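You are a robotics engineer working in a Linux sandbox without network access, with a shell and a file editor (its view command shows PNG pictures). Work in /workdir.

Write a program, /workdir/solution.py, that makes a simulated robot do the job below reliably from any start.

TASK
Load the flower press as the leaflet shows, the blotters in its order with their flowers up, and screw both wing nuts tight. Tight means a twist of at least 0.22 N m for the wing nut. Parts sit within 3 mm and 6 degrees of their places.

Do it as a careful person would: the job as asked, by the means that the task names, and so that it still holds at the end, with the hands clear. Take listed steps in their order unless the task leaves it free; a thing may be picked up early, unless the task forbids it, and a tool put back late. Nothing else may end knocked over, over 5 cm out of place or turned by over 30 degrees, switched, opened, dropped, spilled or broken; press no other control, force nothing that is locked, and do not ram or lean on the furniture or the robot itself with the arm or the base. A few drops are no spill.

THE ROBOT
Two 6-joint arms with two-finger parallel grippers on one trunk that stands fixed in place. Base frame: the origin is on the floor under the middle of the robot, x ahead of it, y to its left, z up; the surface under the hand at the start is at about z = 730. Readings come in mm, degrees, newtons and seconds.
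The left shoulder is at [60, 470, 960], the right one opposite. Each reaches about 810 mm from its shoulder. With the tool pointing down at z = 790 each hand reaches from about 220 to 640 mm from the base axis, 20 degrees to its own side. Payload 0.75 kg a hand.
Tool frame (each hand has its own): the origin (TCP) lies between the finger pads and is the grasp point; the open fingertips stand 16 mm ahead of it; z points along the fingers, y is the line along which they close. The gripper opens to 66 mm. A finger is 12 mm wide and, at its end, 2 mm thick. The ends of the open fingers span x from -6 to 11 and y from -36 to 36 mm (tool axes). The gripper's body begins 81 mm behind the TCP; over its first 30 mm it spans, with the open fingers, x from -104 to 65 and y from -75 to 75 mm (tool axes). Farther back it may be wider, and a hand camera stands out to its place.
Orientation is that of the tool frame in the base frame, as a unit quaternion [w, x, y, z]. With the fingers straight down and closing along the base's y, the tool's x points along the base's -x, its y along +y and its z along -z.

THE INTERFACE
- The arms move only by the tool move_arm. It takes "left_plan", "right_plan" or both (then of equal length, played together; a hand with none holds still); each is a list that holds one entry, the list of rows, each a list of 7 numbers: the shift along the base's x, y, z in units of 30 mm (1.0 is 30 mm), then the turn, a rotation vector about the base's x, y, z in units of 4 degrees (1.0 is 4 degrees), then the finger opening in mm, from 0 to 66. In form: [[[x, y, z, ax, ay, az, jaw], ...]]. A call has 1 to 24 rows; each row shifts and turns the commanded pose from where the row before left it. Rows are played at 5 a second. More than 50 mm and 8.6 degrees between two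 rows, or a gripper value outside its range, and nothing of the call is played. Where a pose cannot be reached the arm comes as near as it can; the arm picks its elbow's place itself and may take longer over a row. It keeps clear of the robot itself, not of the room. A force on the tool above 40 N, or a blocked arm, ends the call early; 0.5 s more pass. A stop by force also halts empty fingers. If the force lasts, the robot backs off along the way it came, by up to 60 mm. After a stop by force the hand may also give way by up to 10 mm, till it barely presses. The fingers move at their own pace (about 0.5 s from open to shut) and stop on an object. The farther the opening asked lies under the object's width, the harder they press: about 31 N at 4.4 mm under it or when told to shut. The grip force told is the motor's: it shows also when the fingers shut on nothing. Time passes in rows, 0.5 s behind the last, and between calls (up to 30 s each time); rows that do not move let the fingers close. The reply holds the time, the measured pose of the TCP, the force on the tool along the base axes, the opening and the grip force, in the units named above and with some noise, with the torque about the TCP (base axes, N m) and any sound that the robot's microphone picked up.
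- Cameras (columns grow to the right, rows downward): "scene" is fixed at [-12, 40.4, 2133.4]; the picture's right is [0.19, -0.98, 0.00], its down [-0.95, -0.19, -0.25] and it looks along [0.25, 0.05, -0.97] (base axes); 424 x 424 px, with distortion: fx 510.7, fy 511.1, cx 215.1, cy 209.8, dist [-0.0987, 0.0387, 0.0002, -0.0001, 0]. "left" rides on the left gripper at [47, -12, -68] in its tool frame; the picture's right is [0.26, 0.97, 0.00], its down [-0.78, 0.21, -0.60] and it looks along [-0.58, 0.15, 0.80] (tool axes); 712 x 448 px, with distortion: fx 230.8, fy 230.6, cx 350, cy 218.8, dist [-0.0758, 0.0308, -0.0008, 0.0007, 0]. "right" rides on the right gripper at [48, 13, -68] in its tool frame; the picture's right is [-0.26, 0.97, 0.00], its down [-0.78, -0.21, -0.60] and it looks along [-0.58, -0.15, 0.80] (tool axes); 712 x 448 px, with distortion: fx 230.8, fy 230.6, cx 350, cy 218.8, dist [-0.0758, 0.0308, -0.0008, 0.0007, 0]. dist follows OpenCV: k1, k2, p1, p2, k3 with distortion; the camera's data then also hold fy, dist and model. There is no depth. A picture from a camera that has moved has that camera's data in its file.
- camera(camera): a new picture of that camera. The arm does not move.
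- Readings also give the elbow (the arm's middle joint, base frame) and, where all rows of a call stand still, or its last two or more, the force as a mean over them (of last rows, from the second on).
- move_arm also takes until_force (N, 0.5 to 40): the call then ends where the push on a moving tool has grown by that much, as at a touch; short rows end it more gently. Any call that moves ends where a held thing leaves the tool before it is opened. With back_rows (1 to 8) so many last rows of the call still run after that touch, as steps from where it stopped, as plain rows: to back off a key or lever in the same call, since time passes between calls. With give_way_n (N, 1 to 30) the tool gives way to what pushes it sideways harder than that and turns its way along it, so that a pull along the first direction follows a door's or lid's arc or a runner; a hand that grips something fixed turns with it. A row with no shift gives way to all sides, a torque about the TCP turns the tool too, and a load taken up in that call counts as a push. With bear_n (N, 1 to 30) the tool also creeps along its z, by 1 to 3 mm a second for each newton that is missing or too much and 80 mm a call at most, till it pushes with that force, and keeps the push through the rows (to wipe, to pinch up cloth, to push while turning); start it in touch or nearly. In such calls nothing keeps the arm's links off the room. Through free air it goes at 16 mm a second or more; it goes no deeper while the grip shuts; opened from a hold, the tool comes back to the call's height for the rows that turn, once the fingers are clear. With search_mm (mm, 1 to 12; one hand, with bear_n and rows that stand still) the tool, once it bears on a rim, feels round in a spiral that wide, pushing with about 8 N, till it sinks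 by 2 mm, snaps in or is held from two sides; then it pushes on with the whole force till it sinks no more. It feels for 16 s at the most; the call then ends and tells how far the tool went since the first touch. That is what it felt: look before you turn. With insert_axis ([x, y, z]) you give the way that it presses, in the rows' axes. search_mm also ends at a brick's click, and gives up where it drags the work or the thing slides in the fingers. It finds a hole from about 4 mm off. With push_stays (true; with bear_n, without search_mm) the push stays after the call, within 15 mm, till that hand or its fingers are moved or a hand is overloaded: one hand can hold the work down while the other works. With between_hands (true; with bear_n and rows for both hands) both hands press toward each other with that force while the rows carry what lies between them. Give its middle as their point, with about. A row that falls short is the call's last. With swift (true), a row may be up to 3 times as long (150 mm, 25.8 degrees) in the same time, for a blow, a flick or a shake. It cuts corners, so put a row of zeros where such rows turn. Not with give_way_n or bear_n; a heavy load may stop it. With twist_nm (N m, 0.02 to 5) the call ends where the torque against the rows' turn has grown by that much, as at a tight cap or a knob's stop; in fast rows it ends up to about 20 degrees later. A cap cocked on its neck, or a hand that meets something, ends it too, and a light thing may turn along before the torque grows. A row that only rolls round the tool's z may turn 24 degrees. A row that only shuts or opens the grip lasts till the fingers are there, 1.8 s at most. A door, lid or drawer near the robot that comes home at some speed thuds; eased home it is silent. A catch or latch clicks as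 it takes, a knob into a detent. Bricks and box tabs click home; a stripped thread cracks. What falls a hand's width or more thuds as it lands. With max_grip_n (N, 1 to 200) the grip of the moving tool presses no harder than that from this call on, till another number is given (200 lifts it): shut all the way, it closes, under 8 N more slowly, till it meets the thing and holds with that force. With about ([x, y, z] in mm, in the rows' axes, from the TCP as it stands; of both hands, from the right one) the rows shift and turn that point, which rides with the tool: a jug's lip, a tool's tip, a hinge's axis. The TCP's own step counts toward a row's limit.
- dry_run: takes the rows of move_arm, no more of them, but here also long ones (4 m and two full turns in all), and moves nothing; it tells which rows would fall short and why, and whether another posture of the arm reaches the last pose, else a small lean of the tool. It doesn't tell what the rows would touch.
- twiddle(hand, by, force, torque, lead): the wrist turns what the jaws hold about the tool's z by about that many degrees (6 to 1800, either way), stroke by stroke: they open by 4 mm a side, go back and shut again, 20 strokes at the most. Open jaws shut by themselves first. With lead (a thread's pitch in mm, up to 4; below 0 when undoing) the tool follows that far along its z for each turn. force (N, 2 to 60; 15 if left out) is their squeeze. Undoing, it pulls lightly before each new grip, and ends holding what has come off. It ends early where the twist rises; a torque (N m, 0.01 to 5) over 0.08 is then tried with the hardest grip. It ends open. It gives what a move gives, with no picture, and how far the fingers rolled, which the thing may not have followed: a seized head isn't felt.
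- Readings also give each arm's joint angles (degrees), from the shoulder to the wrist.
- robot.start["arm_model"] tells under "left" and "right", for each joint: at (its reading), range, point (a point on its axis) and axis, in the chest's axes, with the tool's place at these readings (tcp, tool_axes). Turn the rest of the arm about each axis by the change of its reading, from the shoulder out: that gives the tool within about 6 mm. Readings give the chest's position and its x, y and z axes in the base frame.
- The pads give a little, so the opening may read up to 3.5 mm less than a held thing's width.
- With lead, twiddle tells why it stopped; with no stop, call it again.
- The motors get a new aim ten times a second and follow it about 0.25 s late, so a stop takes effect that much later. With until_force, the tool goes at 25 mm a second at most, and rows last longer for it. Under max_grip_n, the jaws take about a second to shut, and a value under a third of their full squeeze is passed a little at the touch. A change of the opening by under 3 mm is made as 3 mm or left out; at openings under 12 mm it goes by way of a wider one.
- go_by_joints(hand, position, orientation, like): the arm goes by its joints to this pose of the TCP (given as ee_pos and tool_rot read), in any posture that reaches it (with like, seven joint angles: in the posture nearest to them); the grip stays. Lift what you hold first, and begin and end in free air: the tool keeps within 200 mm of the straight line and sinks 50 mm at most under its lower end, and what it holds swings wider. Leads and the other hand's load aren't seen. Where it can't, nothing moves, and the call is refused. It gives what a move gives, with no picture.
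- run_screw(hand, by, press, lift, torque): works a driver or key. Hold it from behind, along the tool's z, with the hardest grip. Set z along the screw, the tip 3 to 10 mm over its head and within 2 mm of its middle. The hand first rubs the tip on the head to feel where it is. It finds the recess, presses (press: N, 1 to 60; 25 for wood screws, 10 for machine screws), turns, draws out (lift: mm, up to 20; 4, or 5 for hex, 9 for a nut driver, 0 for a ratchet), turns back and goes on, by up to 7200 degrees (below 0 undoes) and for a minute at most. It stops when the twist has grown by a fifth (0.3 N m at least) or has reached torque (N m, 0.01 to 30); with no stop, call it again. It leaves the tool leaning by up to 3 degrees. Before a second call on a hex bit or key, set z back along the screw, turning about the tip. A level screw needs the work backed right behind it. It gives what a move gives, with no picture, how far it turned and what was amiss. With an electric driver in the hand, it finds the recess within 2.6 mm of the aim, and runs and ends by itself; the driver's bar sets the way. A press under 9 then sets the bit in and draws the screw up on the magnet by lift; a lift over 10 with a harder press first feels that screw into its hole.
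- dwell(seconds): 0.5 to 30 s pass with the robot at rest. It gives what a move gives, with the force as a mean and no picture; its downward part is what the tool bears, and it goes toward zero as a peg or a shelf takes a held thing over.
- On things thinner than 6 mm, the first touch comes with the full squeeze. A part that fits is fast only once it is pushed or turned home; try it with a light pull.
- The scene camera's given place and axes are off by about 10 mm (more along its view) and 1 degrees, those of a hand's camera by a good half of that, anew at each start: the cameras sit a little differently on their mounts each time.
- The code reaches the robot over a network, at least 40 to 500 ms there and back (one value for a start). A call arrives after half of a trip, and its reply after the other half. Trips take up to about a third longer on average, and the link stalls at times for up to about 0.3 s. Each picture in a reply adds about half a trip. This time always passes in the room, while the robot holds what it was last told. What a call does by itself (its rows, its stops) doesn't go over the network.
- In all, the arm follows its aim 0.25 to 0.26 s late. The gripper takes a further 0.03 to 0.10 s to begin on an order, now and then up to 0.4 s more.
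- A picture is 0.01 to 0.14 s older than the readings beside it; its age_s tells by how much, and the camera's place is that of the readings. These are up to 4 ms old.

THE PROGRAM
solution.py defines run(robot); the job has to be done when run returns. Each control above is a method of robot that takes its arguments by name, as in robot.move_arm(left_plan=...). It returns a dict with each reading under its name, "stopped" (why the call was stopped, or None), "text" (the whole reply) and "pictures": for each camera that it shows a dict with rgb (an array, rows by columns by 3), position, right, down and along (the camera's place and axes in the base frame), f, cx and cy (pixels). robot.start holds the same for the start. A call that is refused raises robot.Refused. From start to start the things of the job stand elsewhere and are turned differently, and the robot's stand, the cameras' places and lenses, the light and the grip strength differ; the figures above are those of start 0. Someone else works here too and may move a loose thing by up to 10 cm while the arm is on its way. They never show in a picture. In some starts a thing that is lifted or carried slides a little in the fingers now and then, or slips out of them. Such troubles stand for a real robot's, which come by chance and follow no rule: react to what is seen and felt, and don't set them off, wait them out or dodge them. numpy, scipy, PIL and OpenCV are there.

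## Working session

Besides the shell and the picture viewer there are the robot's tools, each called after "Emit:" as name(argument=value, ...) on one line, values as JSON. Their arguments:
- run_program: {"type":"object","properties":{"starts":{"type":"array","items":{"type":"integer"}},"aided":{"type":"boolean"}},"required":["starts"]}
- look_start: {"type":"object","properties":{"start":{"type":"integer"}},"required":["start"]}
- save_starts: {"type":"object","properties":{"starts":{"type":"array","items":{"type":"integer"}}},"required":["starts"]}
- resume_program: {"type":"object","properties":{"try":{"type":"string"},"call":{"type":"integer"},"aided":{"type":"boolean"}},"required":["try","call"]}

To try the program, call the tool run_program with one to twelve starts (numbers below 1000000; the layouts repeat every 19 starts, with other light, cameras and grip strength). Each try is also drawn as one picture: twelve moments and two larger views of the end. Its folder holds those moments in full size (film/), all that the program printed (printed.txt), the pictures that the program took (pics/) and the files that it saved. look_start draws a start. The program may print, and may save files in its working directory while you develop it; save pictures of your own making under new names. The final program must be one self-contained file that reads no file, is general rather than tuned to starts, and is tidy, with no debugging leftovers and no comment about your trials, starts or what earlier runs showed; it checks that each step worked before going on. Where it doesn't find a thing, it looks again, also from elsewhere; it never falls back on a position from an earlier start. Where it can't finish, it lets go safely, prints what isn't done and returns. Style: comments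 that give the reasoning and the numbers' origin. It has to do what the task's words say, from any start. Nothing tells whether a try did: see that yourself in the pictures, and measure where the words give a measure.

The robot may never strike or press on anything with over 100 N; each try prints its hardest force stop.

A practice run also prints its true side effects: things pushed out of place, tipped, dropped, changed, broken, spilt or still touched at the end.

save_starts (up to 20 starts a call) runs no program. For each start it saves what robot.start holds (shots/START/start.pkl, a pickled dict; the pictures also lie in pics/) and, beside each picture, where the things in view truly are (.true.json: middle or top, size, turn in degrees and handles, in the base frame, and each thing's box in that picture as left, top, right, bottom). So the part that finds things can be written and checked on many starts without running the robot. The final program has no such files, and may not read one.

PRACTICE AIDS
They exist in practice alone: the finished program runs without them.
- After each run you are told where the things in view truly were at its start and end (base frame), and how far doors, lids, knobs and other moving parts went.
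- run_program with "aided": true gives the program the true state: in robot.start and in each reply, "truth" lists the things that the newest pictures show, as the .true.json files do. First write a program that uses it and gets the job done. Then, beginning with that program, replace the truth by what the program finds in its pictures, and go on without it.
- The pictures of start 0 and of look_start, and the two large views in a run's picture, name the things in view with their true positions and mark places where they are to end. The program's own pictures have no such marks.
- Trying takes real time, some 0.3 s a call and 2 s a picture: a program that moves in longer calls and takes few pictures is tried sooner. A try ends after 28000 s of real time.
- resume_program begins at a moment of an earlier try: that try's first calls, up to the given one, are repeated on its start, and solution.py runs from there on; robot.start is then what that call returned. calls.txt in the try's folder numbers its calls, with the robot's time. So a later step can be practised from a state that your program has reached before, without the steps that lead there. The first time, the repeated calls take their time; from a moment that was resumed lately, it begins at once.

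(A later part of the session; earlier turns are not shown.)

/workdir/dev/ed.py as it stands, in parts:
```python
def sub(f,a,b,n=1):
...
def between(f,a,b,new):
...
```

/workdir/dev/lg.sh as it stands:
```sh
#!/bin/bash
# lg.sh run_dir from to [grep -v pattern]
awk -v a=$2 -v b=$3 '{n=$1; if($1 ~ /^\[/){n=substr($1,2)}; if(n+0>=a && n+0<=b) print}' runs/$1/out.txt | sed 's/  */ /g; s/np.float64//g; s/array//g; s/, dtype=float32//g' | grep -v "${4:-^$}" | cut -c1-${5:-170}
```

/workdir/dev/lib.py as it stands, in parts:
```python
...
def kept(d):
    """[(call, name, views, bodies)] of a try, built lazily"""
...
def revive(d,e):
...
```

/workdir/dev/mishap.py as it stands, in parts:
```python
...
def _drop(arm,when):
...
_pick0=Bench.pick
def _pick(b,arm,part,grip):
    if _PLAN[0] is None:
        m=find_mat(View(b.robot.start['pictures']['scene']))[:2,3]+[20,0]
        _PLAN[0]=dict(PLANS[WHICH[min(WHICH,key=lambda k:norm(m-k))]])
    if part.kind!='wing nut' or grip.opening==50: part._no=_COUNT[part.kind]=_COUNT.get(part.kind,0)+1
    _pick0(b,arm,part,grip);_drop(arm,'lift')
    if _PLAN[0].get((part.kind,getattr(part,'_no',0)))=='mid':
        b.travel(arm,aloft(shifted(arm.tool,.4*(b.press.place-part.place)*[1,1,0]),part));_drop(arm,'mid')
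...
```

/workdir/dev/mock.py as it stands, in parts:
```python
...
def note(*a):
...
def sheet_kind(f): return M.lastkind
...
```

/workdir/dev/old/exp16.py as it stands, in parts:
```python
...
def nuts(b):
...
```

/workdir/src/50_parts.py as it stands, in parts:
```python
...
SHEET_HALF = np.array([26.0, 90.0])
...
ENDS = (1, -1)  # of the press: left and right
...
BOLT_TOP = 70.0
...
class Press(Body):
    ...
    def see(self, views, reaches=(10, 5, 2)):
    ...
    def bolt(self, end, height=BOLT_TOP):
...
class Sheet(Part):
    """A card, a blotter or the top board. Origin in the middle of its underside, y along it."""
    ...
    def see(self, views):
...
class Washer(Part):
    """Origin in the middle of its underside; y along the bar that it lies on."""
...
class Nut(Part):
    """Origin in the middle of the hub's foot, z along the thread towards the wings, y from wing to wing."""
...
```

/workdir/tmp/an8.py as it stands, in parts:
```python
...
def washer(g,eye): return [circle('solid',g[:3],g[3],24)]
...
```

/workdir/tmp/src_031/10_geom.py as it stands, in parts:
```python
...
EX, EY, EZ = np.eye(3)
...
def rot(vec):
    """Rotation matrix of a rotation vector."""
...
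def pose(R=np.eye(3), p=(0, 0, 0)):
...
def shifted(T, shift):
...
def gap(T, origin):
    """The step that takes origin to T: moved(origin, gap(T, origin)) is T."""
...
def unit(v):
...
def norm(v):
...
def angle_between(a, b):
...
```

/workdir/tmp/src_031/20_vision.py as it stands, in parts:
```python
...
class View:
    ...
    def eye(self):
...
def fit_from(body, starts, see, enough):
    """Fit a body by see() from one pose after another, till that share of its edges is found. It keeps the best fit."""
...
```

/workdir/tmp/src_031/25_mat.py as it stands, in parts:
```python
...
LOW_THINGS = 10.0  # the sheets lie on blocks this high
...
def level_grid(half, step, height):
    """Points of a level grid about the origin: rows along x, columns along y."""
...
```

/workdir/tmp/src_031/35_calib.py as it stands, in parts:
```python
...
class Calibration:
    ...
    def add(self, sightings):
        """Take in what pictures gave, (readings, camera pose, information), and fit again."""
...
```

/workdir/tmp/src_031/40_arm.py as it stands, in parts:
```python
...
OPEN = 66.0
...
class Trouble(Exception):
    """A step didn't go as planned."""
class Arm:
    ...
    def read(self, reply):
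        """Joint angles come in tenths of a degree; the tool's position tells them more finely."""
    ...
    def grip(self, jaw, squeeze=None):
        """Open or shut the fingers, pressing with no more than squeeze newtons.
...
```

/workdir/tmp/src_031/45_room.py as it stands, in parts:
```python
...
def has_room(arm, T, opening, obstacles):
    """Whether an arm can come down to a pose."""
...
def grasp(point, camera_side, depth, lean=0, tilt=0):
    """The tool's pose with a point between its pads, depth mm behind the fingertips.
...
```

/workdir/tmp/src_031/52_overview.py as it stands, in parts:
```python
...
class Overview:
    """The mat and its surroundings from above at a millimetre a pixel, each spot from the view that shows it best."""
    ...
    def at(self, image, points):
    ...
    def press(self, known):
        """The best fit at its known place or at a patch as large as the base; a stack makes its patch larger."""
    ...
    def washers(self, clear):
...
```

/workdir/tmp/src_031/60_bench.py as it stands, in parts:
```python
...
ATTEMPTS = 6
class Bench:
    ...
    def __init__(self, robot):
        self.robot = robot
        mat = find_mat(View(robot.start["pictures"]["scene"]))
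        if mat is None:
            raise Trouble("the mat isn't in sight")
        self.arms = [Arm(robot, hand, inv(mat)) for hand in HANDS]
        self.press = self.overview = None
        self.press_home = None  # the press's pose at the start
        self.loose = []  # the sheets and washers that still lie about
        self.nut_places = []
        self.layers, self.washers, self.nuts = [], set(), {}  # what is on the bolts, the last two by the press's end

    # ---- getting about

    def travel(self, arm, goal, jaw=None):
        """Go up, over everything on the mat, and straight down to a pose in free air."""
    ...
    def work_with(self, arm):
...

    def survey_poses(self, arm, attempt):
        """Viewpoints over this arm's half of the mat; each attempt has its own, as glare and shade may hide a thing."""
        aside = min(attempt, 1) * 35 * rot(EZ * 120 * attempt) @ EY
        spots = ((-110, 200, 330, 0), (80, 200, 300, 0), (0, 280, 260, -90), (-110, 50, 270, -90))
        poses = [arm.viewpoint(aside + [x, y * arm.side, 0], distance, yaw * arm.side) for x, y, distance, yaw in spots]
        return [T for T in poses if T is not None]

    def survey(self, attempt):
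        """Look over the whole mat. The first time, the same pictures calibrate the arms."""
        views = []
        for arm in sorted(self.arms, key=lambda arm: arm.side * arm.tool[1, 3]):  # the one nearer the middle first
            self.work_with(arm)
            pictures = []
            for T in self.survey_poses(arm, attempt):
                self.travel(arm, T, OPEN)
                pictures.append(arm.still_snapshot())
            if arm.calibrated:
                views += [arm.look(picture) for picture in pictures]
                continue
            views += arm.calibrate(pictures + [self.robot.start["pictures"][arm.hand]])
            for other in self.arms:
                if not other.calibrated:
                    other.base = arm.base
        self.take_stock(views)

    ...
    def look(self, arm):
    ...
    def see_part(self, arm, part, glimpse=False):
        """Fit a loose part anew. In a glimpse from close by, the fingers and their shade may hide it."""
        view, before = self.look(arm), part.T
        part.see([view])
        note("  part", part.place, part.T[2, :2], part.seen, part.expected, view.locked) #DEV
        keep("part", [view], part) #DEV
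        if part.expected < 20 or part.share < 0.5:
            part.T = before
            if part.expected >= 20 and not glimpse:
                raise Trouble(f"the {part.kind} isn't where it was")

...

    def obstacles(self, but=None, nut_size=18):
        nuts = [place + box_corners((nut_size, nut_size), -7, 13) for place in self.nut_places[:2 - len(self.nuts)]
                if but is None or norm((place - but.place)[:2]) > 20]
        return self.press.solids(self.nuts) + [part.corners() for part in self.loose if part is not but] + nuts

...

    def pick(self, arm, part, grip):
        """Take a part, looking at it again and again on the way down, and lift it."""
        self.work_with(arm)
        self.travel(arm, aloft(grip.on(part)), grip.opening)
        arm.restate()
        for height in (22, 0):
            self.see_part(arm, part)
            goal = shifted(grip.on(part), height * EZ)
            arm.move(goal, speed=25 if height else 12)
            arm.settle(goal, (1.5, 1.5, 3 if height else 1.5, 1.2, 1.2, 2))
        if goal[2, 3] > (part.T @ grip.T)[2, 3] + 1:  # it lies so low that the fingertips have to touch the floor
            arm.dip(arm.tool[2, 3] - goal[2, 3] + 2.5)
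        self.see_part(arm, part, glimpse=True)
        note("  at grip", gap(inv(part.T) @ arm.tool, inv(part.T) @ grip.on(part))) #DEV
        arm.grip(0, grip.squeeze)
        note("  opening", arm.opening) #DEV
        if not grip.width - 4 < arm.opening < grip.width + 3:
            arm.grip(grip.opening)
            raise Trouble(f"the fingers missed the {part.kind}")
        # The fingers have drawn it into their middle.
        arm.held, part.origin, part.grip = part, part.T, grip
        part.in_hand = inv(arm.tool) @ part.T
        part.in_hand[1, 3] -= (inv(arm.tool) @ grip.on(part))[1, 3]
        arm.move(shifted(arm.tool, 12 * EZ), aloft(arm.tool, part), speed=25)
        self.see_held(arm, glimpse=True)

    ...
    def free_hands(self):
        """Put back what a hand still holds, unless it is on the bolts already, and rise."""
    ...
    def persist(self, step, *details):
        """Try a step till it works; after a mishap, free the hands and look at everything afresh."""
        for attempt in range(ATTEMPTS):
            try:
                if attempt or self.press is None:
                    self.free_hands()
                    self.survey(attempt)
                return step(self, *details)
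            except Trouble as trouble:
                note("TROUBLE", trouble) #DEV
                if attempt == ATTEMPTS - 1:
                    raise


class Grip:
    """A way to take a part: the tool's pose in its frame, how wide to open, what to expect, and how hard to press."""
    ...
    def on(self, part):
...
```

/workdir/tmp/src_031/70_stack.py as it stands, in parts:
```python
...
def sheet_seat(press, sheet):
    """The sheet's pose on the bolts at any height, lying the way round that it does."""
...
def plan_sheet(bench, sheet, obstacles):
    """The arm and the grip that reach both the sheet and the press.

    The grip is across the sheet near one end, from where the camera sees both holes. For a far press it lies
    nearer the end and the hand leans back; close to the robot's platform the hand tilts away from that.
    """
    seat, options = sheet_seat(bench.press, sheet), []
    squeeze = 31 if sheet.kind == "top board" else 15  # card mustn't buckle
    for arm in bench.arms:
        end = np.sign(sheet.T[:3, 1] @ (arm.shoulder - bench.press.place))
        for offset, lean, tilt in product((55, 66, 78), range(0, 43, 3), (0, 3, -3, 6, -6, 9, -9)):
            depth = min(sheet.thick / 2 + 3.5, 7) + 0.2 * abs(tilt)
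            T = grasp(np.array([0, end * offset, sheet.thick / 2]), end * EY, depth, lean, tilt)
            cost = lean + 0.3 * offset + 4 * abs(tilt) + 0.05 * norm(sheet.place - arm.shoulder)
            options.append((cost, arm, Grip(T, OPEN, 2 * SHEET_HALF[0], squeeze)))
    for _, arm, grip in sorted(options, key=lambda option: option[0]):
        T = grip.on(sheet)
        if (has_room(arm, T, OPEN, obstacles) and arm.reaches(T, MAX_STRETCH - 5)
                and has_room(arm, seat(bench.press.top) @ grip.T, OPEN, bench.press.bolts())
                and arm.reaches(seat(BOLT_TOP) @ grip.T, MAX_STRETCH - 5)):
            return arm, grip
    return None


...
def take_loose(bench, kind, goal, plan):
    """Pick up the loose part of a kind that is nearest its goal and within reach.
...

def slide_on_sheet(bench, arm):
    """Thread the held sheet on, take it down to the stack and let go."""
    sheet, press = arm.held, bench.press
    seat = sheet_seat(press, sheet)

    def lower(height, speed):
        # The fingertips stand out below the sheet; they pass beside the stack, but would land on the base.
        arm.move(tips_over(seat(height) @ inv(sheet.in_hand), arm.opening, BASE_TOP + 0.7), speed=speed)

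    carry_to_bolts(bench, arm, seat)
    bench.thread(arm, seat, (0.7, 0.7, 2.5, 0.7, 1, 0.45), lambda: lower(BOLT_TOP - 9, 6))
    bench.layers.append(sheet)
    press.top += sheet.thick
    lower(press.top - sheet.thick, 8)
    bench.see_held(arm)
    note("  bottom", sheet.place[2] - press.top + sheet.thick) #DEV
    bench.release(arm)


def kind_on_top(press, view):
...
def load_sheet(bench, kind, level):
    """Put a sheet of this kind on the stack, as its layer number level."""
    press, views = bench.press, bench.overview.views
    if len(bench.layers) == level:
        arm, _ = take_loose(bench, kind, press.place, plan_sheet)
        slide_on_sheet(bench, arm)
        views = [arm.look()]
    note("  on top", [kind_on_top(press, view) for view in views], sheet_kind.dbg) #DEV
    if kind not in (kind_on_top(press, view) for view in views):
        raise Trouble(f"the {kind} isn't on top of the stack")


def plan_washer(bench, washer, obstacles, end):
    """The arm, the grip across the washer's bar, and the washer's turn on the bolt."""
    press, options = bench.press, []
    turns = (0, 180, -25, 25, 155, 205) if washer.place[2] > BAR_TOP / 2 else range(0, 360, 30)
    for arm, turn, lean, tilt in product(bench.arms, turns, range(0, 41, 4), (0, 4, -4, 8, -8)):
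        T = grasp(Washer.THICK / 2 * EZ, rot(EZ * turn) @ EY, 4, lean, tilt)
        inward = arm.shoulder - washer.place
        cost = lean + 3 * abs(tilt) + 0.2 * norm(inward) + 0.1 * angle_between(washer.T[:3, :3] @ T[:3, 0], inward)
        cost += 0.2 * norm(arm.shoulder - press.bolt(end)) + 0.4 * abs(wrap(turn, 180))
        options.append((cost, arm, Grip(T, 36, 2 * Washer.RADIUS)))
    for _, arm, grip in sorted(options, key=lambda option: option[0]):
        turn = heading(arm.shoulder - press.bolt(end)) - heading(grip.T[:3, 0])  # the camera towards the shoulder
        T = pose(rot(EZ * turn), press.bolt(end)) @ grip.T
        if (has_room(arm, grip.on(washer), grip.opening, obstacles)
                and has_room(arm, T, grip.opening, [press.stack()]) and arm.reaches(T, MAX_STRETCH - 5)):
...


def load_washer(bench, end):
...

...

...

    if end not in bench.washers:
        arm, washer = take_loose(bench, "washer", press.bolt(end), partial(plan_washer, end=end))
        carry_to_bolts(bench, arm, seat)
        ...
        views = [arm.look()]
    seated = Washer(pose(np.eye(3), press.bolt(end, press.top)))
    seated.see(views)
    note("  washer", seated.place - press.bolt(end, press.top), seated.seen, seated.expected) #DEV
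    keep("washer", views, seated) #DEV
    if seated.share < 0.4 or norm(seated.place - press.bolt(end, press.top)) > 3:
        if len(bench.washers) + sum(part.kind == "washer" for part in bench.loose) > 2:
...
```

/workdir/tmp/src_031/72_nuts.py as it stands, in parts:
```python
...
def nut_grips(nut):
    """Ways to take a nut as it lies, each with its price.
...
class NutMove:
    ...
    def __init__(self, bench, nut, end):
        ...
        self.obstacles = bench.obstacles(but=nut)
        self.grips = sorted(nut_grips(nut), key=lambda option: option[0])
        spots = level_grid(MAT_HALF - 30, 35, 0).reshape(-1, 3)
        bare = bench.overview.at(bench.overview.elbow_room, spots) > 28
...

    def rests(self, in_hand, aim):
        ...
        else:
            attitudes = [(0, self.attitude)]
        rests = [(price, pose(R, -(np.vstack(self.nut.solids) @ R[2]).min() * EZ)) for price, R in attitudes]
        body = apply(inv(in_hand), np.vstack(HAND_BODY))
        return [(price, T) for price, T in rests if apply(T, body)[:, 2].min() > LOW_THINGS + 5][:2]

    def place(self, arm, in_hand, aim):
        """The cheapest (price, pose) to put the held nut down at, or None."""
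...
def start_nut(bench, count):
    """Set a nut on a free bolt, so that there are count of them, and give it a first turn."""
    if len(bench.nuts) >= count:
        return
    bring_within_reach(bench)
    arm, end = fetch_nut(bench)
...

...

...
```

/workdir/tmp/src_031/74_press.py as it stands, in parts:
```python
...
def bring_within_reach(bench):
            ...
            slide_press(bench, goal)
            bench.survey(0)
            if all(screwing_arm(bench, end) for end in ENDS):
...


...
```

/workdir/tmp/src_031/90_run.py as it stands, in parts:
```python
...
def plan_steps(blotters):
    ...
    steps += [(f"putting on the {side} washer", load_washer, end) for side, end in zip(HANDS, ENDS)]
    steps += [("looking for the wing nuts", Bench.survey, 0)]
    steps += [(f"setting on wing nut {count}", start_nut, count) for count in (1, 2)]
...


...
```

```bash
cd /workdir && python3 - <<'E'
exec(open('dev/ed.py').read())
# --- bench: attempts, failed grips
sub('60_bench.py','''by the press's end

''','''by the press's end
        self.attempt = 0  # at the present step; all but the first begin with a survey
        self.missed = []  # tool poses in which a part wasn't got hold of

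''')
sub('60_bench.py','''        if part.expected < 20 or part.share < 0.5:
            part.T = before
            if part.expected >= 20 and not glimpse:''','''        if part.expected < 20 or part.share < 0.5:
            part.T = before
            if part.expected >= 32 and not glimpse:  # over half of a nut or a washer is in view''')
sub('60_bench.py','''    def pick(self, arm, part, grip):
        """Take a part, looking at it again and again on the way down, and lift it."""
        self.work_with(arm)
''','''    def misgiving(self, T):
        """A price on a grip like one that has missed, so that another is tried."""
        return 30 * sum(norm(step[:3]) < 10 and norm(step[3:]) < 20 for step in (gap(T, other) for other in self.missed))

    def pick(self, arm, part, grip):
        """Take a part, looking at it again and again on the way down, and lift it."""
        self.missed.append(grip.on(part))
        self.work_with(arm)
''')
sub('60_bench.py','''        # The fingers have drawn it into their middle.
''','''        self.missed.pop()
        # The fingers have drawn it into their middle.
''')
sub('60_bench.py','''        for attempt in range(ATTEMPTS):
            try:
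                if attempt or self.press is None:
                    self.free_hands()
                    self.survey(attempt)
                return step(self, *details)
            except Trouble as trouble:
                note("TROUBLE", trouble) #DEV
                if attempt == ATTEMPTS - 1:
                    raise
''','''        for self.attempt in range(ATTEMPTS):
            try:
                if self.attempt or self.press is None:
                    self.free_hands()
                    self.survey()
                return step(self, *details)
            except Trouble as trouble:
                note("TROUBLE", trouble) #DEV
                if self.attempt == ATTEMPTS - 1:
                    raise
''')
sub('60_bench.py','def survey_poses(self, arm, attempt):','def survey_poses(self, arm):')
sub('60_bench.py','aside = min(attempt, 1) * 35 * rot(EZ * 120 * attempt) @ EY','aside = min(self.attempt, 1) * 35 * rot(EZ * 120 * self.attempt) @ EY')
sub('60_bench.py','def survey(self, attempt):','def survey(self):')
sub('60_bench.py','self.survey_poses(arm, attempt)','self.survey_poses(arm)')
sub('74_press.py','bench.survey(0)','bench.survey()',2)
sub('90_run.py','Bench.survey, 0)','Bench.survey)')
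sub('60_bench.py','''    def obstacles(self, but''','''    def has_fallen_on(self, part, turns=(0,)):
        """Whether a part shows in its pose on the bolts after a mishap: one that slips out over them may drop on."""
        if not self.attempt:
            return False
        seat = part.T
        fit_from(part, (seat @ pose(rot(EZ * turn)) for turn in turns), lambda: part.see(self.overview.views), 0.7)
        note("  fallen on?", part.kind, part.place - seat[:3, 3], part.seen, part.expected) #DEV
        return part.share > 0.55 and norm(part.place - seat[:3, 3]) < 2.5

    def obstacles(self, but''')
# --- sheets
between('70_stack.py','    seat, options = sheet_seat','    for _, arm, grip in sorted(options','''    seat, options = sheet_seat(bench.press, sheet), []
    squeeze = 31 if sheet.kind == "top board" else 15  # card mustn't buckle
    tilts = (0, 3, -3, 6, -6, 9, -9) if sheet.place[2] > LOW_THINGS / 2 else (0,)  # on the mat both tips must be down
    for arm in bench.arms:
        end = np.sign(sheet.T[:3, 1] @ (arm.shoulder - bench.press.place))
        for offset, lean, tilt, narrower in product((55, 66, 78), range(0, 43, 3), tilts, (0, 8)):
            depth = min(sheet.thick / 2 + 3.5, 7) + 0.2 * abs(tilt)
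            T = grasp(np.array([0, end * offset, sheet.thick / 2]), end * EY, depth, lean, tilt)
            cost = lean + 0.3 * offset + 4 * abs(tilt) + 8 * narrower + 0.05 * norm(sheet.place - arm.shoulder)
            options.append((cost + bench.misgiving(sheet.T @ T), arm, Grip(T, OPEN - narrower, 2 * SHEET_HALF[0], squeeze)))
''')
sub('70_stack.py','if (has_room(arm, T, OPEN, obstacles) and','if (has_room(arm, T, grip.opening, obstacles) and')
sub('70_stack.py','''    bench.layers.append(sheet)
    press.top += sheet.thick
''','''    add_layer(bench, sheet)
''')
sub('70_stack.py','''def slide_on_sheet(bench, arm):''','''def add_layer(bench, sheet):
    bench.layers.append(sheet)
    bench.press.top += sheet.thick


def slide_on_sheet(bench, arm):''')
between('70_stack.py','    press, views = bench.press, bench.overview.views\n    if len(bench.layers) == level','def plan_washer','''    press, views = bench.press, bench.overview.views

    def is_on_top():
        note("  on top", [kind_on_top(press, view) for view in views], sheet_kind.dbg) #DEV
        return any(kind_on_top(press, view) == kind for view in views)

    if len(bench.layers) == level:
        sheet = Sheet(kind, shifted(press.T, press.top * EZ))
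        if bench.has_fallen_on(sheet) and is_on_top():
            add_layer(bench, sheet)
        else:
            arm, _ = take_loose(bench, kind, press.place, plan_sheet)
            slide_on_sheet(bench, arm)
            views = [arm.look()]
    if not is_on_top():
        raise Trouble(f"the {kind} isn't on top of the stack")


''')
# --- washers
sub('70_stack.py','options.append((cost, arm, Grip(T, 36,','options.append((cost + bench.misgiving(washer.T @ T), arm, Grip(T, 36,')
sub('70_stack.py','''    if end not in bench.washers:
        arm, washer''','''    seated = Washer(pose(np.eye(3), press.bolt(end, press.top)))
    if bench.has_fallen_on(Washer(seated.T)):
        bench.washers.add(end)
    if end not in bench.washers:
        arm, washer''')
sub('70_stack.py','''        views = [arm.look()]
    seated = Washer(pose(np.eye(3), press.bolt(end, press.top)))
    seated.see(views)''','''        views = [arm.look()]
    seated.T = pose(np.eye(3), press.bolt(end, press.top))
    seated.see(views)''')
sub('70_stack.py','''    seated = Washer(pose(np.eye(3), press.bolt(end, press.top)))
    if bench.has_fallen_on(Washer(seated.T)):''','''    if bench.has_fallen_on(Washer(pose(np.eye(3), press.bolt(end, press.top)))):''')
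sub('70_stack.py','    seated.T = pose(np.eye(3), press.bolt(end, press.top))\n','    seated = Washer(pose(np.eye(3), press.bolt(end, press.top)))\n')
# --- nuts
sub('72_nuts.py','''        self.grips = sorted(nut_grips(nut), key=lambda option: option[0])
''','''        grips = [(price + bench.misgiving(nut.T @ grip.T), grip) for price, grip in nut_grips(nut)]
        self.grips = sorted(grips, key=lambda option: option[0])
''')
sub('72_nuts.py','''        else:
            attitudes = [(0, self.attitude)]
''','''        else:  # level, if the hand allows
            pitch = 0 if self.nut.stands else 90 - angle_between(self.attitude[:, 2], EZ)
            level = rot(unit(np.cross(EZ, self.attitude[:, 2])) * pitch) @ self.attitude
            attitudes = [(0, level), (10, self.attitude)] if abs(pitch) > 8 else [(0, self.attitude)]
''')
sub('72_nuts.py','''    if len(bench.nuts) >= count:
        return
''','''    for end in ENDS:
        nut = Nut(pose(np.eye(3), bench.press.bolt(end, BOLT_TOP - 6)))
        if end not in bench.nuts and bench.has_fallen_on(nut, range(0, 180, 10)):
            bench.nuts[end] = nut
    if len(bench.nuts) >= count:
        return
''')
E
grep -n "survey" src/*.py dev/*.py | grep -v "^src/60" | head; cat dev/mock.py | head -80
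```

```text
src/74_press.py:58:            bench.survey()
src/74_press.py:67:    bench.survey()
src/90_run.py:8:    steps += [("looking for the wing nuts", Bench.survey)]
"""Kinematic mock: tests planners and flow with perfect sight.  python3 dev/mock.py [-v] layouts..."""
exec(open('/workdir/dev/lib.py').read())
import copy,traceback
VERB='-v' in sys.argv;LOG=[]
def note(*a):
    LOG.append(' '.join(map(str,a)))
    if VERB: print(*a)
def keep(*a): pass
NUTFIT=pickle.load(open('/workdir/tmp/nuts.pkl','rb'))
class W: pass
class Stub:
    locked=True;dbg=(0,0,0)
    def add_screen(s,*a): pass
    def project(s,p): return p
    def shows(s,p,o=None): return np.ones(np.shape(p)[:-1],bool)
    def sample(s,p): return p
class Mock:
    class Refused(Exception): pass
    def __init__(s,L,seed):
        s.rng=r=np.random.default_rng(seed);s.start=shot(L);tr=truth(L);s.t=0;s.calls=0;s.pics=0;s.bad={}
        m=np.array([t for t in tr if 'craft' in t['name']][0]['centre'],float);m[2]=739;s.base=pose(np.eye(3),-m)
        s.A={}
        for h in HANDS:
            a=s.A[h]=W();a.ch=Chain(s.start,h);a.cmd=pose(DOWN,s.start[h+'_ee_pos']);a.q=a.ch.inverse(a.cmd);a.off=r.normal(0,1,6)*[1,1,1,2.5,1.5,1.5];a.open=66;a.held=None;a.tz=0
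        s.press=Press(pose(np.eye(3),[20,0,0]));s.parts=[];s.top=BASE_TOP
        for t in tr:
            p=np.array(t['centre'])-m;k={'corrugated card':'card','press top board':'top board'}.get(t['name'],t['name'])
            if k in THICKNESS: s.parts.append(Sheet(k,pose(np.eye(3),[*p[:2],10])))
            elif k=='washer': s.parts.append(Washer(pose(np.eye(3),[*p[:2],8])))
            elif k=='wing nut':
                R=nut_attitude(t['yaw']-90,90 if t['tilt']<30 else 0,0 if t['tilt']<30 else r.choice([-16,0,16]))
                if at_rim(p):
                    for key,T in NUTFIT.items():
                        if key[0]%19==L and T is not None and norm((apply(T,NUT_MIDDLE)-p)[:2])<12: R=T[:3,:3]
                n=Nut(pose(R,p-R@NUT_MIDDLE));c=apply(n.T,np.vstack(n.solids));n.T=shifted(n.T,-(c[:,2]-floor_at(c,-2)).min()*EZ);s.parts.append(n)
        if L==10: s.parts.append(Nut(pose(rot(EZ*40),[200-m[0],159-m[1],-9])))
        if seed==1000:
            n=[p for p in s.parts if isinstance(p,Nut) and p.place[0]>100][0];z=unit(np.array([.28,.05,-.96]));y=unit(np.cross(z,np.cross([-.22,.98,0],z)));n.T=pose(np.c_[np.cross(y,z),y,z],[174,-16,10.6])
        assert len(s.parts)==12,len(s.parts)
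        s.bars=[(np.array([x,y+d]),np.array([16,5])) for x in (-124.5,-41.5,41.5,124.5) for y in (-280,280) for d in (-45,45)]+[(np.array([-105,y]),np.array([5,17])) for y in (-115,115)]
    def tool(s,a): return s.base@a.ch.forward(a.q+a.off)[0]
    def reply(s,stopped=None):
        r={'stopped':stopped,'text':'','time':s.t};s.calls+=1
        for h,a in s.A.items():
            q=np.zeros(7);q[a.ch.used]=a.q;r.update({h+'_joint angles':q,h+'_ee_pos':a.ch.forward(a.q)[0][:3,3],h+'_opening':a.open,h+'_ft_torque':[0,0,a.tz+.05],h+'_contact_force':0})
        return r
    def flag(s,k,v):
        if v<0 and v<s.bad.get(k,(0,))[0]: s.bad[k]=(round(float(v),1),s.calls,LOG[-1][:30] if LOG else '')
    def go(s,a,h):
        aim=a.ch.inverse(a.cmd);s.flag('reach',604-a.ch.stretch(a.cmd));s.flag('joint',min((aim-a.ch.limits[:,0]).min(),(a.ch.limits[:,1]-aim).min()));s.flag('jump',40-abs(aim-a.q).max());s.flag('singular',aim[4]-5)
        la=W();la.chain=a.ch;sag=Arm.lag(la,aim,np.zeros(6));play=Arm.lag(la,aim,np.ones(6))-sag;aim=aim-sag;q=aim-np.clip(aim-a.q,-play,play);a.q=np.r_[a.q[:5],q[5]] if hasattr(a.held,'end') else q;T=s.tool(a);P=s.press
        s.flag('platform',clearance(a.cmd,a.open,[PLATFORM]));s.flag('leaflet',0 if before_leaflet(T,a.open) else -1)
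        if T[2,3]<200:
            ob=[apply(P.T,box_corners(BASE_HALF,0,BASE_TOP-1))]+[P.bolt(e,0)+box_corners((2,2),0,70) for e in ENDS]+[apply(P.T,box_corners(SHEET_HALF-2,0,s.top-1))]
            s.flag('press',clearance(T,a.open,ob));s.flag('floor',lowest(T)-floor_at(T[:3,3],5)+12)
        o=s.A['left' if h=='right' else 'right'];s.flag('other',norm(s.tool(o)[:3,3]-T[:3,3])-230)
        p=a.held
        if p is P: P.T=T@a.ih;P.T=pose(rot(EZ*heading(P.T[:3,0])),P.place*[1,1,0]);s.follow()
        elif p is not None and hasattr(p,'end'):
            yaw=heading((T@a.ih)[:3,0]);p.deg+=wrap(heading(p.T[:3,0])-yaw);a.tz=max(0,p.deg-5.3*360)*.012
            p.T=pose(rot(EZ*yaw),P.bolt(p.end,max(59,64.3-p.deg/360)))
        elif p is not None:
            p.T=T@a.ih
            if isinstance(p,Nut):
                for e in ENDS:
                    if norm(p.place-P.bolt(e))<3 and p.place[2]<68.9: p.end=e;p.deg=0
    def follow(s):
        for p in s.parts:
            if hasattr(p,'end'): p.T=pose(p.T[:3,:3],s.press.bolt(p.end,p.place[2]))
    def jaw(s,a,j):
        T=s.tool(a)
        if j>0:
            p=a.held;a.held=None;a.open=j;a.tz=0
            if p is None or p is s.press or hasattr(p,'end'): return
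            if covers(s.press.T,BASE_HALF,p.place):
                s.flag('drop',14-(p.place[2]-s.top));s.parts.remove(p);s.top+=getattr(p,'thick',0)
            else:
                c=apply(p.T,np.vstack(p.solids));s.flag('drop',2-c[:,2].min())
                if isinstance(p,Nut) and p.T[2,2]<-.5: p.T=pose(nut_attitude(heading(p.T[:3,2]),0,16),[*p.place[:2],7])
                if isinstance(p,Nut) and p.T[2,2]>.85: p.T=pose(rot(EZ*heading(p.T[:3,0])),p.place*[1,1,0])
```

```bash
cd /workdir && python3 - <<'E'
s=open('dev/mishap.py').read()
i=s.index('PLANS=');j=s.index('WHICH=')
s=s[:i]+'''PLANS=[{('card',3):'aside',('washer',1):'mid',('washer',3):'low',('wing nut',1):'aside'},
       {('top board',1):'hover',('washer',1):'aside',('wing nut',2):'hover'},
       {('pink blotter',1):'low',('washer',2):'hover',('wing nut',1):'low',('wing nut',3):'lift'},
       {('card',1):'hover',('washer',1):'lift',('wing nut',2):'mid'}]
'''+s[j:]
s=s.replace("    _pick0(b,arm,part,grip);_drop(arm,'lift')\n","""    mv=arm.move
    def move(*g,**k):
        if arm.held and _PLAN[0].get((part.kind,getattr(part,'_no',0)))=='low': mv(shifted(arm.tool,18*EZ));_drop(arm,'low')
        mv(*g,**k)
    arm.move=move
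    try: _pick0(b,arm,part,grip)
    finally: del arm.move
    _drop(arm,'lift')
""")
open('dev/mishap.py','w').write(s)
E
cat > tmp/t.py <<'E'
exec(open('dev/lib.py').read())
# has_fallen_on: true and false cases in logged surveys
for d,ns in (('032_start56',[32,147,293,320]),('032_start87',[84,234]),('033_start97',[366,433,563,598]),('033_start88',range(380,1000))):
    for e in kept(d):
        if e[1]=='survey' and (e[0] in ns):
            vs,bs=revive(d,e);press=bs[0];out=[]
            for top in ({32:[17.5],84:[17.5],147:[21.5,24.9],234:[21.5,24.9],293:[32.3,36.3,39.7,70],320:[36.3]}.get(e[0],[]) if d[:3]=='032' else []):
                s=Sheet('blue blotter' if e[0]>290 else 'card',shifted(press.T,top*EZ));T=s.T;s.see(vs);out.append((top,(s.place-T[:3,3]).round(1),'%.2f'%s.share))
            if d[:3]=='033':
                for end in ENDS:
                    T=pose(np.eye(3),press.bolt(end,64));n=Nut(T);fit_from(n,(T@pose(rot(EZ*t)) for t in range(0,180,10)),lambda:n.see(vs),.7);out.append(('nut',(n.place-T[:3,3]).round(1),'%.2f'%n.share,n.expected))
                    T=pose(np.eye(3),press.bolt(end,56));n=Washer(T);n.see(vs);out.append(('w',(n.place-T[:3,3]).round(1),'%.2f'%n.share,n.expected))
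            print(d,e[0],out)
E
python3 tmp/t.py | sed 's/array//g'; python3 dev/mock.py 2 12 2>&1 | tail -5
```

```text
032_start56 32 [(17.5, ([-0. ,  3.5,  4.3]), '0.15')]
032_start56 147 [(21.5, ([ 0.7, -0.7, -0.6]), '0.98'), (24.9, ([ 0.7, -0.7, -4. ]), '0.98')]
032_start56 293 [(32.3, ([-0.4,  0.8,  5.4]), '0.92'), (36.3, ([-0.4,  0.8,  1.6]), '0.93'), (39.7, ([-0.4,  0.8, -1.8]), '0.93'), (70, ([-1.2,  0.4, -0.3]), '0.27')]
032_start56 320 [(36.3, ([0.2, 0.6, 0.8]), '0.94')]
032_start87 84 [(17.5, ([1.9, 0.7, 7. ]), '0.15')]
032_start87 234 [(21.5, ([ 1.1, -0.9, -0.6]), '0.98'), (24.9, ([ 1.1, -0.9, -4. ]), '0.98')]
033_start97 433 [('nut', ([ 0.8, -1.6, -0. ]), '0.00', np.int64(235)), ('w', ([-0.7,  0.1,  0.2]), '0.55', np.int64(236)), ('nut', ([ 1.2, -1.1, -0. ]), '0.01', np.int64(195)), ('w', ([-0.5, -0.2, -0.4]), '0.63', np.int64(208))]
033_start97 563 [('nut', ([0., 0., 0.]), '0.00', np.int64(156)), ('w', ([-0.1, -0.5, -0. ]), '0.86', np.int64(14)), ('nut', ([0., 0., 0.]), '0.00', 0), ('w', ([0., 0., 0.]), '0.00', 0)]
033_start97 598 [('nut', ([0., 0., 0.]), '0.00', np.int64(166)), ('w', ([ 0.3,  0.3, -0. ]), '0.94', np.int64(17)), ('nut', ([0., 0., 0.]), '0.00', 0), ('w', ([0., 0., 0.]), '0.00', 0)]
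033_start88 413 [('nut', ([ 2.4, -1.2,  0. ]), '0.01', np.int64(218)), ('w', ([-0.1,  0.2,  0. ]), '0.58', np.int64(254)), ('nut', ([0., 0., 0.]), '0.00', np.int64(229)), ('w', ([-0.2, -0. ,  0. ]), '0.56', np.int64(240))]
033_start88 929 [('nut', ([0., 0., 0.]), '0.00', 0), ('w', ([0., 0., 0.]), '0.00', 0), ('nut', ([0., 0., 0.]), '0.00', 0), ('w', ([0., 0., 0.]), '0.00', 0)]
2 L2 left 2 [30, 35] sim 1107s calls 462 pics 213 cpu 66s {} ['move nut lay right 14 8.7 lean 36', 'move nut stand right 17 9.5 lean 46', 'move nut lay right 20 8.7 lean 24', 'move nut stand left 27 9.5 lean 44']
12 L12 left 2 [33, 32] sim 1028s calls 436 pics 205 cpu 55s {} ['move nut lay left 55 9.5 lean 42', 'move nut stand left 27 9.5 lean 24', 'move nut stand right 21 9.5 lean 48']
```

```bash
cd /workdir && sed -i 's/return part.share > 0.55 and norm(part.place - seat/return part.share > 0.45 and norm(part.place - seat/' src/60_bench.py && ./build.sh dev/main.py dev/mishap.py
```

```text
2462 solution.py
```

Emit:
run_program(starts=[104,110,112,113])

```text
start 104: the program ran to its end; ended at 1781 s after 1214 calls; force stops 0; side effects: none; picture: runs/034_start104/film.png
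truly, at the start (base frame, mm): corrugated card middle [306.0, 310.0, 751.0], turned -90.0 degrees; white blotter middle [389.0, -250.0, 751.0], turned -90.0 degrees; corrugated card middle [472.0, 310.0, 751.0], turned -90.0 degrees; pink blotter middle [555.0, -250.0, 751.0], turned -90.0 degrees; corrugated card middle [306.0, -250.0, 751.0], turned -90.0 degrees; blue blotter middle [389.0, 310.0, 751.0], turned -90.0 degrees; corrugated card middle [555.0, 310.0, 751.0], turned -90.0 degrees; press top board middle [472.0, -250.0, 755.0], turned -90.0 degrees; washer middle [325.0, 145.0, 748.0], turned -90.0 degrees; washer middle [325.0, -85.0, 748.0], turned -90.0 degrees; wing nut middle [470.0, -129.0, 746.0], turned 147.0 degrees; wing nut middle [472.0, 193.0, 746.0], turned 8.0 degrees; press base middle [450.0, 30.0, 774.0], turned -90.0 degrees; green craft board middle [430.0, 30.0, 739.0], turned -90.0 degrees
truly, at the end (base frame, mm): corrugated card middle [448.0, 31.0, 774.0], turned -90.0 degrees; white blotter middle [449.0, 31.0, 763.0], turned -90.0 degrees; corrugated card middle [448.0, 29.0, 759.0], turned -90.0 degrees; pink blotter middle [450.0, 31.0, 770.0], turned -90.0 degrees; corrugated card middle [450.0, 29.0, 781.0], turned -90.0 degrees; blue blotter middle [448.0, 31.0, 778.0], turned -90.0 degrees; corrugated card middle [448.0, 31.0, 766.0], turned -90.0 degrees; press top board middle [449.0, 29.0, 789.0], turned -90.0 degrees; washer middle [450.0, 106.0, 797.0], turned -42.0 degrees; washer middle [448.0, -46.0, 797.0], turned -128.0 degrees; wing nut middle [449.0, -46.0, 808.0], turned -108.0 degrees; wing nut middle [449.0, 106.0, 808.0], turned 159.0 degrees; teal painting shirt middle [522.0, -729.0, 762.0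], its own corners (two of the hem, then the upper outer ends) [[601.0, -725.0, 731.0], [529.0, -733.0, 731.0], [473.0, -631.0, 731.0], [577.0, -806.0, 731.0]], the middle of its top edge [438.0, -707.0, 735.0], 20% lying open
190 TROUBLE dropped on purpose / 235 TROUBLE the fingers missed the card / 408 TROUBLE dropped on purpose / 447 TROUBLE the washer isn't where it was / 489 TROUBLE dropped on purpose / 703 TROUBLE dropped on purpose / 1214 END t=1781 cpu=201

start 110: the program ran to its end; ended at 824 s after 557 calls; force stops 0; side effects: none; picture: runs/034_start110/film.png
truly, at the start (base frame, mm): corrugated card middle [355.0, 360.0, 751.0], turned -90.0 degrees; white blotter middle [439.0, -200.0, 751.0], turned -90.0 degrees; corrugated card middle [521.0, 360.0, 751.0], turned -90.0 degrees; pink blotter middle [605.0, -200.0, 751.0], turned -90.0 degrees; corrugated card middle [356.0, -200.0, 751.0], turned -90.0 degrees; blue blotter middle [438.0, 360.0, 751.0], turned -90.0 degrees; corrugated card middle [604.0, 360.0, 751.0], turned -90.0 degrees; press top board middle [522.0, -200.0, 755.0], turned -90.0 degrees; washer middle [375.0, 195.0, 748.0], turned -90.0 degrees; washer middle [375.0, -35.0, 748.0], turned -90.0 degrees; wing nut middle [421.0, 160.0, 746.0], turned 132.0 degrees; wing nut middle [600.0, 234.0, 746.0], turned 75.0 degrees; press base middle [500.0, 80.0, 774.0], turned -90.0 degrees; green craft board middle [480.0, 80.0, 739.0], turned -90.0 degrees
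truly, at the end (base frame, mm): corrugated card middle [506.0, 82.0, 781.0], turned -86.0 degrees; white blotter middle [507.0, 82.0, 763.0], turned -86.0 degrees; corrugated card middle [506.0, 82.0, 759.0], turned -86.0 degrees; pink blotter middle [506.0, 82.0, 770.0], turned -86.0 degrees; corrugated card middle [506.0, 82.0, 773.0], turned -86.0 degrees; blue blotter middle [506.0, 82.0, 777.0], turned -86.0 degrees; corrugated card middle [506.0, 82.0, 766.0], turned -86.0 degrees; press top board middle [508.0, 82.0, 789.0], turned -86.0 degrees; washer middle [439.0, 146.0, 740.0], turned -87.0 degrees; washer middle [501.0, 157.0, 796.0], turned -32.0 degrees; wing nut middle [420.0, 162.0, 746.0], turned 132.0 degrees; wing nut middle [599.0, 232.0, 746.0], turned 75.0 degrees
295 TROUBLE dropped on purpose / 345 TROUBLE dropped on purpose / 412 TROUBLE no washer is in sight / 439 TROUBLE no washer is in sight / 466 TROUBLE no washer is in sight / 493 TROUBLE no washer is in sight / 520 TROUBLE no washer is in sight / 554 TROUBLE the washer isn't where it was / Stopped because the washer isn't where it was. Not done: putting on th / 557 END t=824 cpu=96

start 112: the program ran to its end; ended at 454 s after 297 calls; force stops 0; side effects: none; picture: runs/034_start112/film.png
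truly, at the start (base frame, mm): corrugated card middle [306.0, 410.0, 751.0], turned -90.0 degrees; white blotter middle [389.0, -150.0, 751.0], turned -90.0 degrees; corrugated card middle [472.0, 410.0, 751.0], turned -90.0 degrees; pink blotter middle [554.0, -150.0, 751.0], turned -90.0 degrees; corrugated card middle [306.0, -150.0, 751.0], turned -90.0 degrees; blue blotter middle [389.0, 410.0, 751.0], turned -90.0 degrees; corrugated card middle [555.0, 410.0, 751.0], turned -90.0 degrees; press top board middle [472.0, -150.0, 755.0], turned -90.0 degrees; washer middle [325.0, 245.0, 748.0], turned -90.0 degrees; washer middle [325.0, 15.0, 748.0], turned -90.0 degrees; wing nut middle [488.0, -3.0, 746.0], turned 175.0 degrees; wing nut middle [361.0, 156.0, 746.0], turned 36.0 degrees; press base middle [450.0, 130.0, 774.0], turned -90.0 degrees; green craft board middle [430.0, 130.0, 739.0], turned -90.0 degrees
truly, at the end (base frame, mm): corrugated card middle [306.0, 410.0, 751.0], turned -90.0 degrees; white blotter middle [451.0, 130.0, 763.0], turned -90.0 degrees; corrugated card middle [449.0, 130.0, 759.0], turned -90.0 degrees; pink blotter middle [544.0, -155.0, 751.0], turned -80.0 degrees; corrugated card middle [306.0, -150.0, 751.0], turned -90.0 degrees; blue blotter middle [389.0, 410.0, 751.0], turned -90.0 degrees; corrugated card middle [449.0, 130.0, 766.0], turned -90.0 degrees; press top board middle [471.0, -150.0, 755.0], turned -90.0 degrees; washer middle [325.0, 245.0, 748.0], turned -90.0 degrees; washer middle [325.0, 15.0, 748.0], turned -90.0 degrees; wing nut middle [490.0, -4.0, 746.0], turned 175.0 degrees; wing nut middle [363.0, 158.0, 746.0], turned 36.0 degrees; teal painting shirt middle [522.0, -629.0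, 762.0], its own corners (two of the hem, then the upper outer ends) [[601.0, -625.0, 731.0], [529.0, -633.0, 731.0], [473.0, -531.0, 731.0], [577.0, -706.0, 731.0]], the middle of its top edge [438.0, -607.0, 735.0], 20% lying open
153 TROUBLE dropped on purpose / 186 TROUBLE no pink blotter is in sight / 213 TROUBLE no pink blotter is in sight / 240 TROUBLE no pink blotter is in sight / 267 TROUBLE no pink blotter is in sight / 294 TROUBLE no pink blotter is in sight / Stopped because no pink blotter is in sight. Not done: laying layer 4, / 297 END t=454 cpu=49

start 113: the program ran to its end; ended at 744 s after 440 calls; force stops 0; side effects: none; picture: runs/034_start113/film.png
truly, at the start (base frame, mm): corrugated card middle [256.0, 410.0, 751.0], turned -90.0 degrees; white blotter middle [339.0, -150.0, 751.0], turned -90.0 degrees; corrugated card middle [422.0, 410.0, 751.0], turned -90.0 degrees; pink blotter middle [505.0, -150.0, 751.0], turned -90.0 degrees; corrugated card middle [256.0, -150.0, 751.0], turned -90.0 degrees; blue blotter middle [339.0, 410.0, 751.0], turned -90.0 degrees; corrugated card middle [505.0, 410.0, 751.0], turned -90.0 degrees; press top board middle [422.0, -150.0, 755.0], turned -90.0 degrees; washer middle [275.0, 245.0, 748.0], turned -90.0 degrees; washer middle [275.0, 15.0, 748.0], turned -90.0 degrees; wing nut middle [204.0, 192.0, 738.0], turned 64.0 degrees; wing nut middle [511.0, 252.0, 746.0], turned 130.0 degrees; press base middle [400.0, 130.0, 774.0], turned -90.0 degrees; green craft board middle [380.0, 130.0, 739.0], turned -90.0 degrees; flower press leaflet middle [716.0, 73.0, 863.0], turned -102.0 degrees
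truly, at the end (base frame, mm): corrugated card middle [402.0, 128.0, 777.0], turned -90.0 degrees; white blotter middle [400.0, 129.0, 766.0], turned -90.0 degrees; corrugated card middle [400.0, 129.0, 759.0], turned -90.0 degrees; pink blotter middle [402.0, 129.0, 774.0], turned -90.0 degrees; corrugated card middle [401.0, 127.0, 770.0], turned -90.0 degrees; blue blotter middle [401.0, 129.0, 781.0], turned -90.0 degrees; corrugated card middle [400.0, 129.0, 763.0], turned -90.0 degrees; press top board middle [422.0, -150.0, 755.0], turned -90.0 degrees; washer middle [275.0, 245.0, 748.0], turned -90.0 degrees; washer middle [275.0, 15.0, 748.0], turned -90.0 degrees; wing nut middle [204.0, 192.0, 738.0], turned 64.0 degrees; wing nut middle [513.0, 251.0, 746.0], turned 130.0 degrees; teal painting shirt middle [472.0, -629.0, 762.0], its own corners (two of the hem, then the upper outer ends) [[551.0, -625.0, 731.0], [479.0, -633.0, 731.0], [423.0, -531.0, 731.0], [527.0, -706.0, 731.0]], the middle of its top edge [388.0, -607.0, 735.0], 20% lying open
57 TROUBLE dropped on purpose / 302 TROUBLE no card is in sight / 329 TROUBLE no card is in sight / 356 TROUBLE no card is in sight / 383 TROUBLE no card is in sight / 410 TROUBLE no card is in sight / 437 TROUBLE no card is in sight / Stopped because no card is in sight. Not done: laying layer 7, the car / 440 END t=744 cpu=80
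```

```bash
cd /workdir && grep -h "fallen on\|MISHAP" runs/034_start1*/out.txt | cut -c1-110; dev/lg.sh 034_start113 88 93 brass 120; cat > tmp/t.py <<'E'
exec(open('dev/lib.py').read())
ims=[]
for d,n,c in (('034_start110',412,(-40,70)),('034_start112',186,(90,-280)),('032_start55',181,(70,-200)),('034_start104',441,(-60,100))):
    e=[e for e in kept(d) if e[1]=='survey' and abs(e[0]-n)<12][0];vs,bs=revive(d,e);o=Overview(vs)
    P=level_grid((120,170),.5,0)+[c[0],c[1],0];P=P[::-1,::-1]
    ims.append(np.clip(o.at(o.rgb,P)[:,:,::-1],0,255).astype(np.uint8))
sheet(ims,2,'tmp/a.png')
E
python3 tmp/t.py
```

```text
187 MISHAP card aside [-61.28   1.78 111.69]
223   fallen on? card [ 1.08  0.57 -3.78] 281 284
262   fallen on? card [ 1.3   0.62 -3.81] 364 377
405 MISHAP washer mid [-53.69  70.14 108.82]
441   fallen on? washer [ 0.33  5.51 -0.02] 25 209
474   fallen on? washer [ 6.13  3.68 -0.26] 55 260
486 MISHAP washer low [-64.65  14.96  17.79]
522   fallen on? washer [ 5.88  3.72 -0.03] 31 200
700 MISHAP wing nut aside [-24.47 -74.21 103.42]
737   fallen on? wing nut [ 0.79 -0.98  0.01] 1 223
737   fallen on? wing nut [0. 0. 0.] 0 202
292 MISHAP top board hover [18.9  -1.84 73.72]
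328   fallen on? top board [0.91 1.1  0.25] 521 549
342 MISHAP washer aside [-24.57  73.32 108.47]
378   fallen on? washer [ 6.72  0.67 -0.05] 34 220
439   fallen on? washer [ 5.67 -2.46 -0.1 ] 48 249
466   fallen on? washer [ 6.68 -0.73 -0.02] 60 256
493   fallen on? washer [ 4.58 -2.24  0.01] 52 340
520   fallen on? washer [ 5.94 -1.91 -0.07] 48 243
547   fallen on? washer [ 6.28 -1.64 -0.16] 56 256
150 MISHAP pink blotter low [ 121.38 -280.44   25.52]
186   fallen on? pink blotter [-0.81  0.78  0.08] 337 418
213   fallen on? pink blotter [-0.71  1.08 -1.12] 300 425
240   fallen on? pink blotter [-0.08  1.45 -0.92] 308 438
267   fallen on? pink blotter [-1.01  0.75  0.25] 366 465
294   fallen on? pink blotter [-0.66  1.16 -1.26] 300 413
54 MISHAP card hover [21.01  0.99 75.54]
90   fallen on? card [-0.91  1.72  1.94] 381 540
329   fallen on? card [0.61 0.98 1.9 ] 428 497
356   fallen on? card [1.03 1.   1.12] 517 556
383   fallen on? card [0.6  1.2  1.86] 466 545
410   fallen on? card [0.78 0.88 1.55] 441 498
437   fallen on? card [1.08 0.97 1.07] 505 548
90 stock [20.05 0.2 ] [('ca', -125, -280, 11), ('ca', -125, 280, 11), ('wh', -41, -280, 10), ('bl', -41, 280, 10), ('to'
90 fallen on? card [-0.91 1.72 1.94] 381 540
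90 take card left [124.46 279.75 11.64] [ 0. 51.9 11.5] [ 0. 0. -1.] 18Traceback (most recent call last):
  File "/workdir/tmp/t.py", line 4, in <module>
    e=[e for e in kept(d) if e[1]=='survey' and abs(e[0]-n)<12][0];vs,bs=revive(d,e);o=Overview(vs)
      ~~~~~~~~~~~~~~~~~~~~~~~~~~~~~~~~~~~~~~~~~~~~~~~~~~~~~~~~~^^^
IndexError: list index out of range
```

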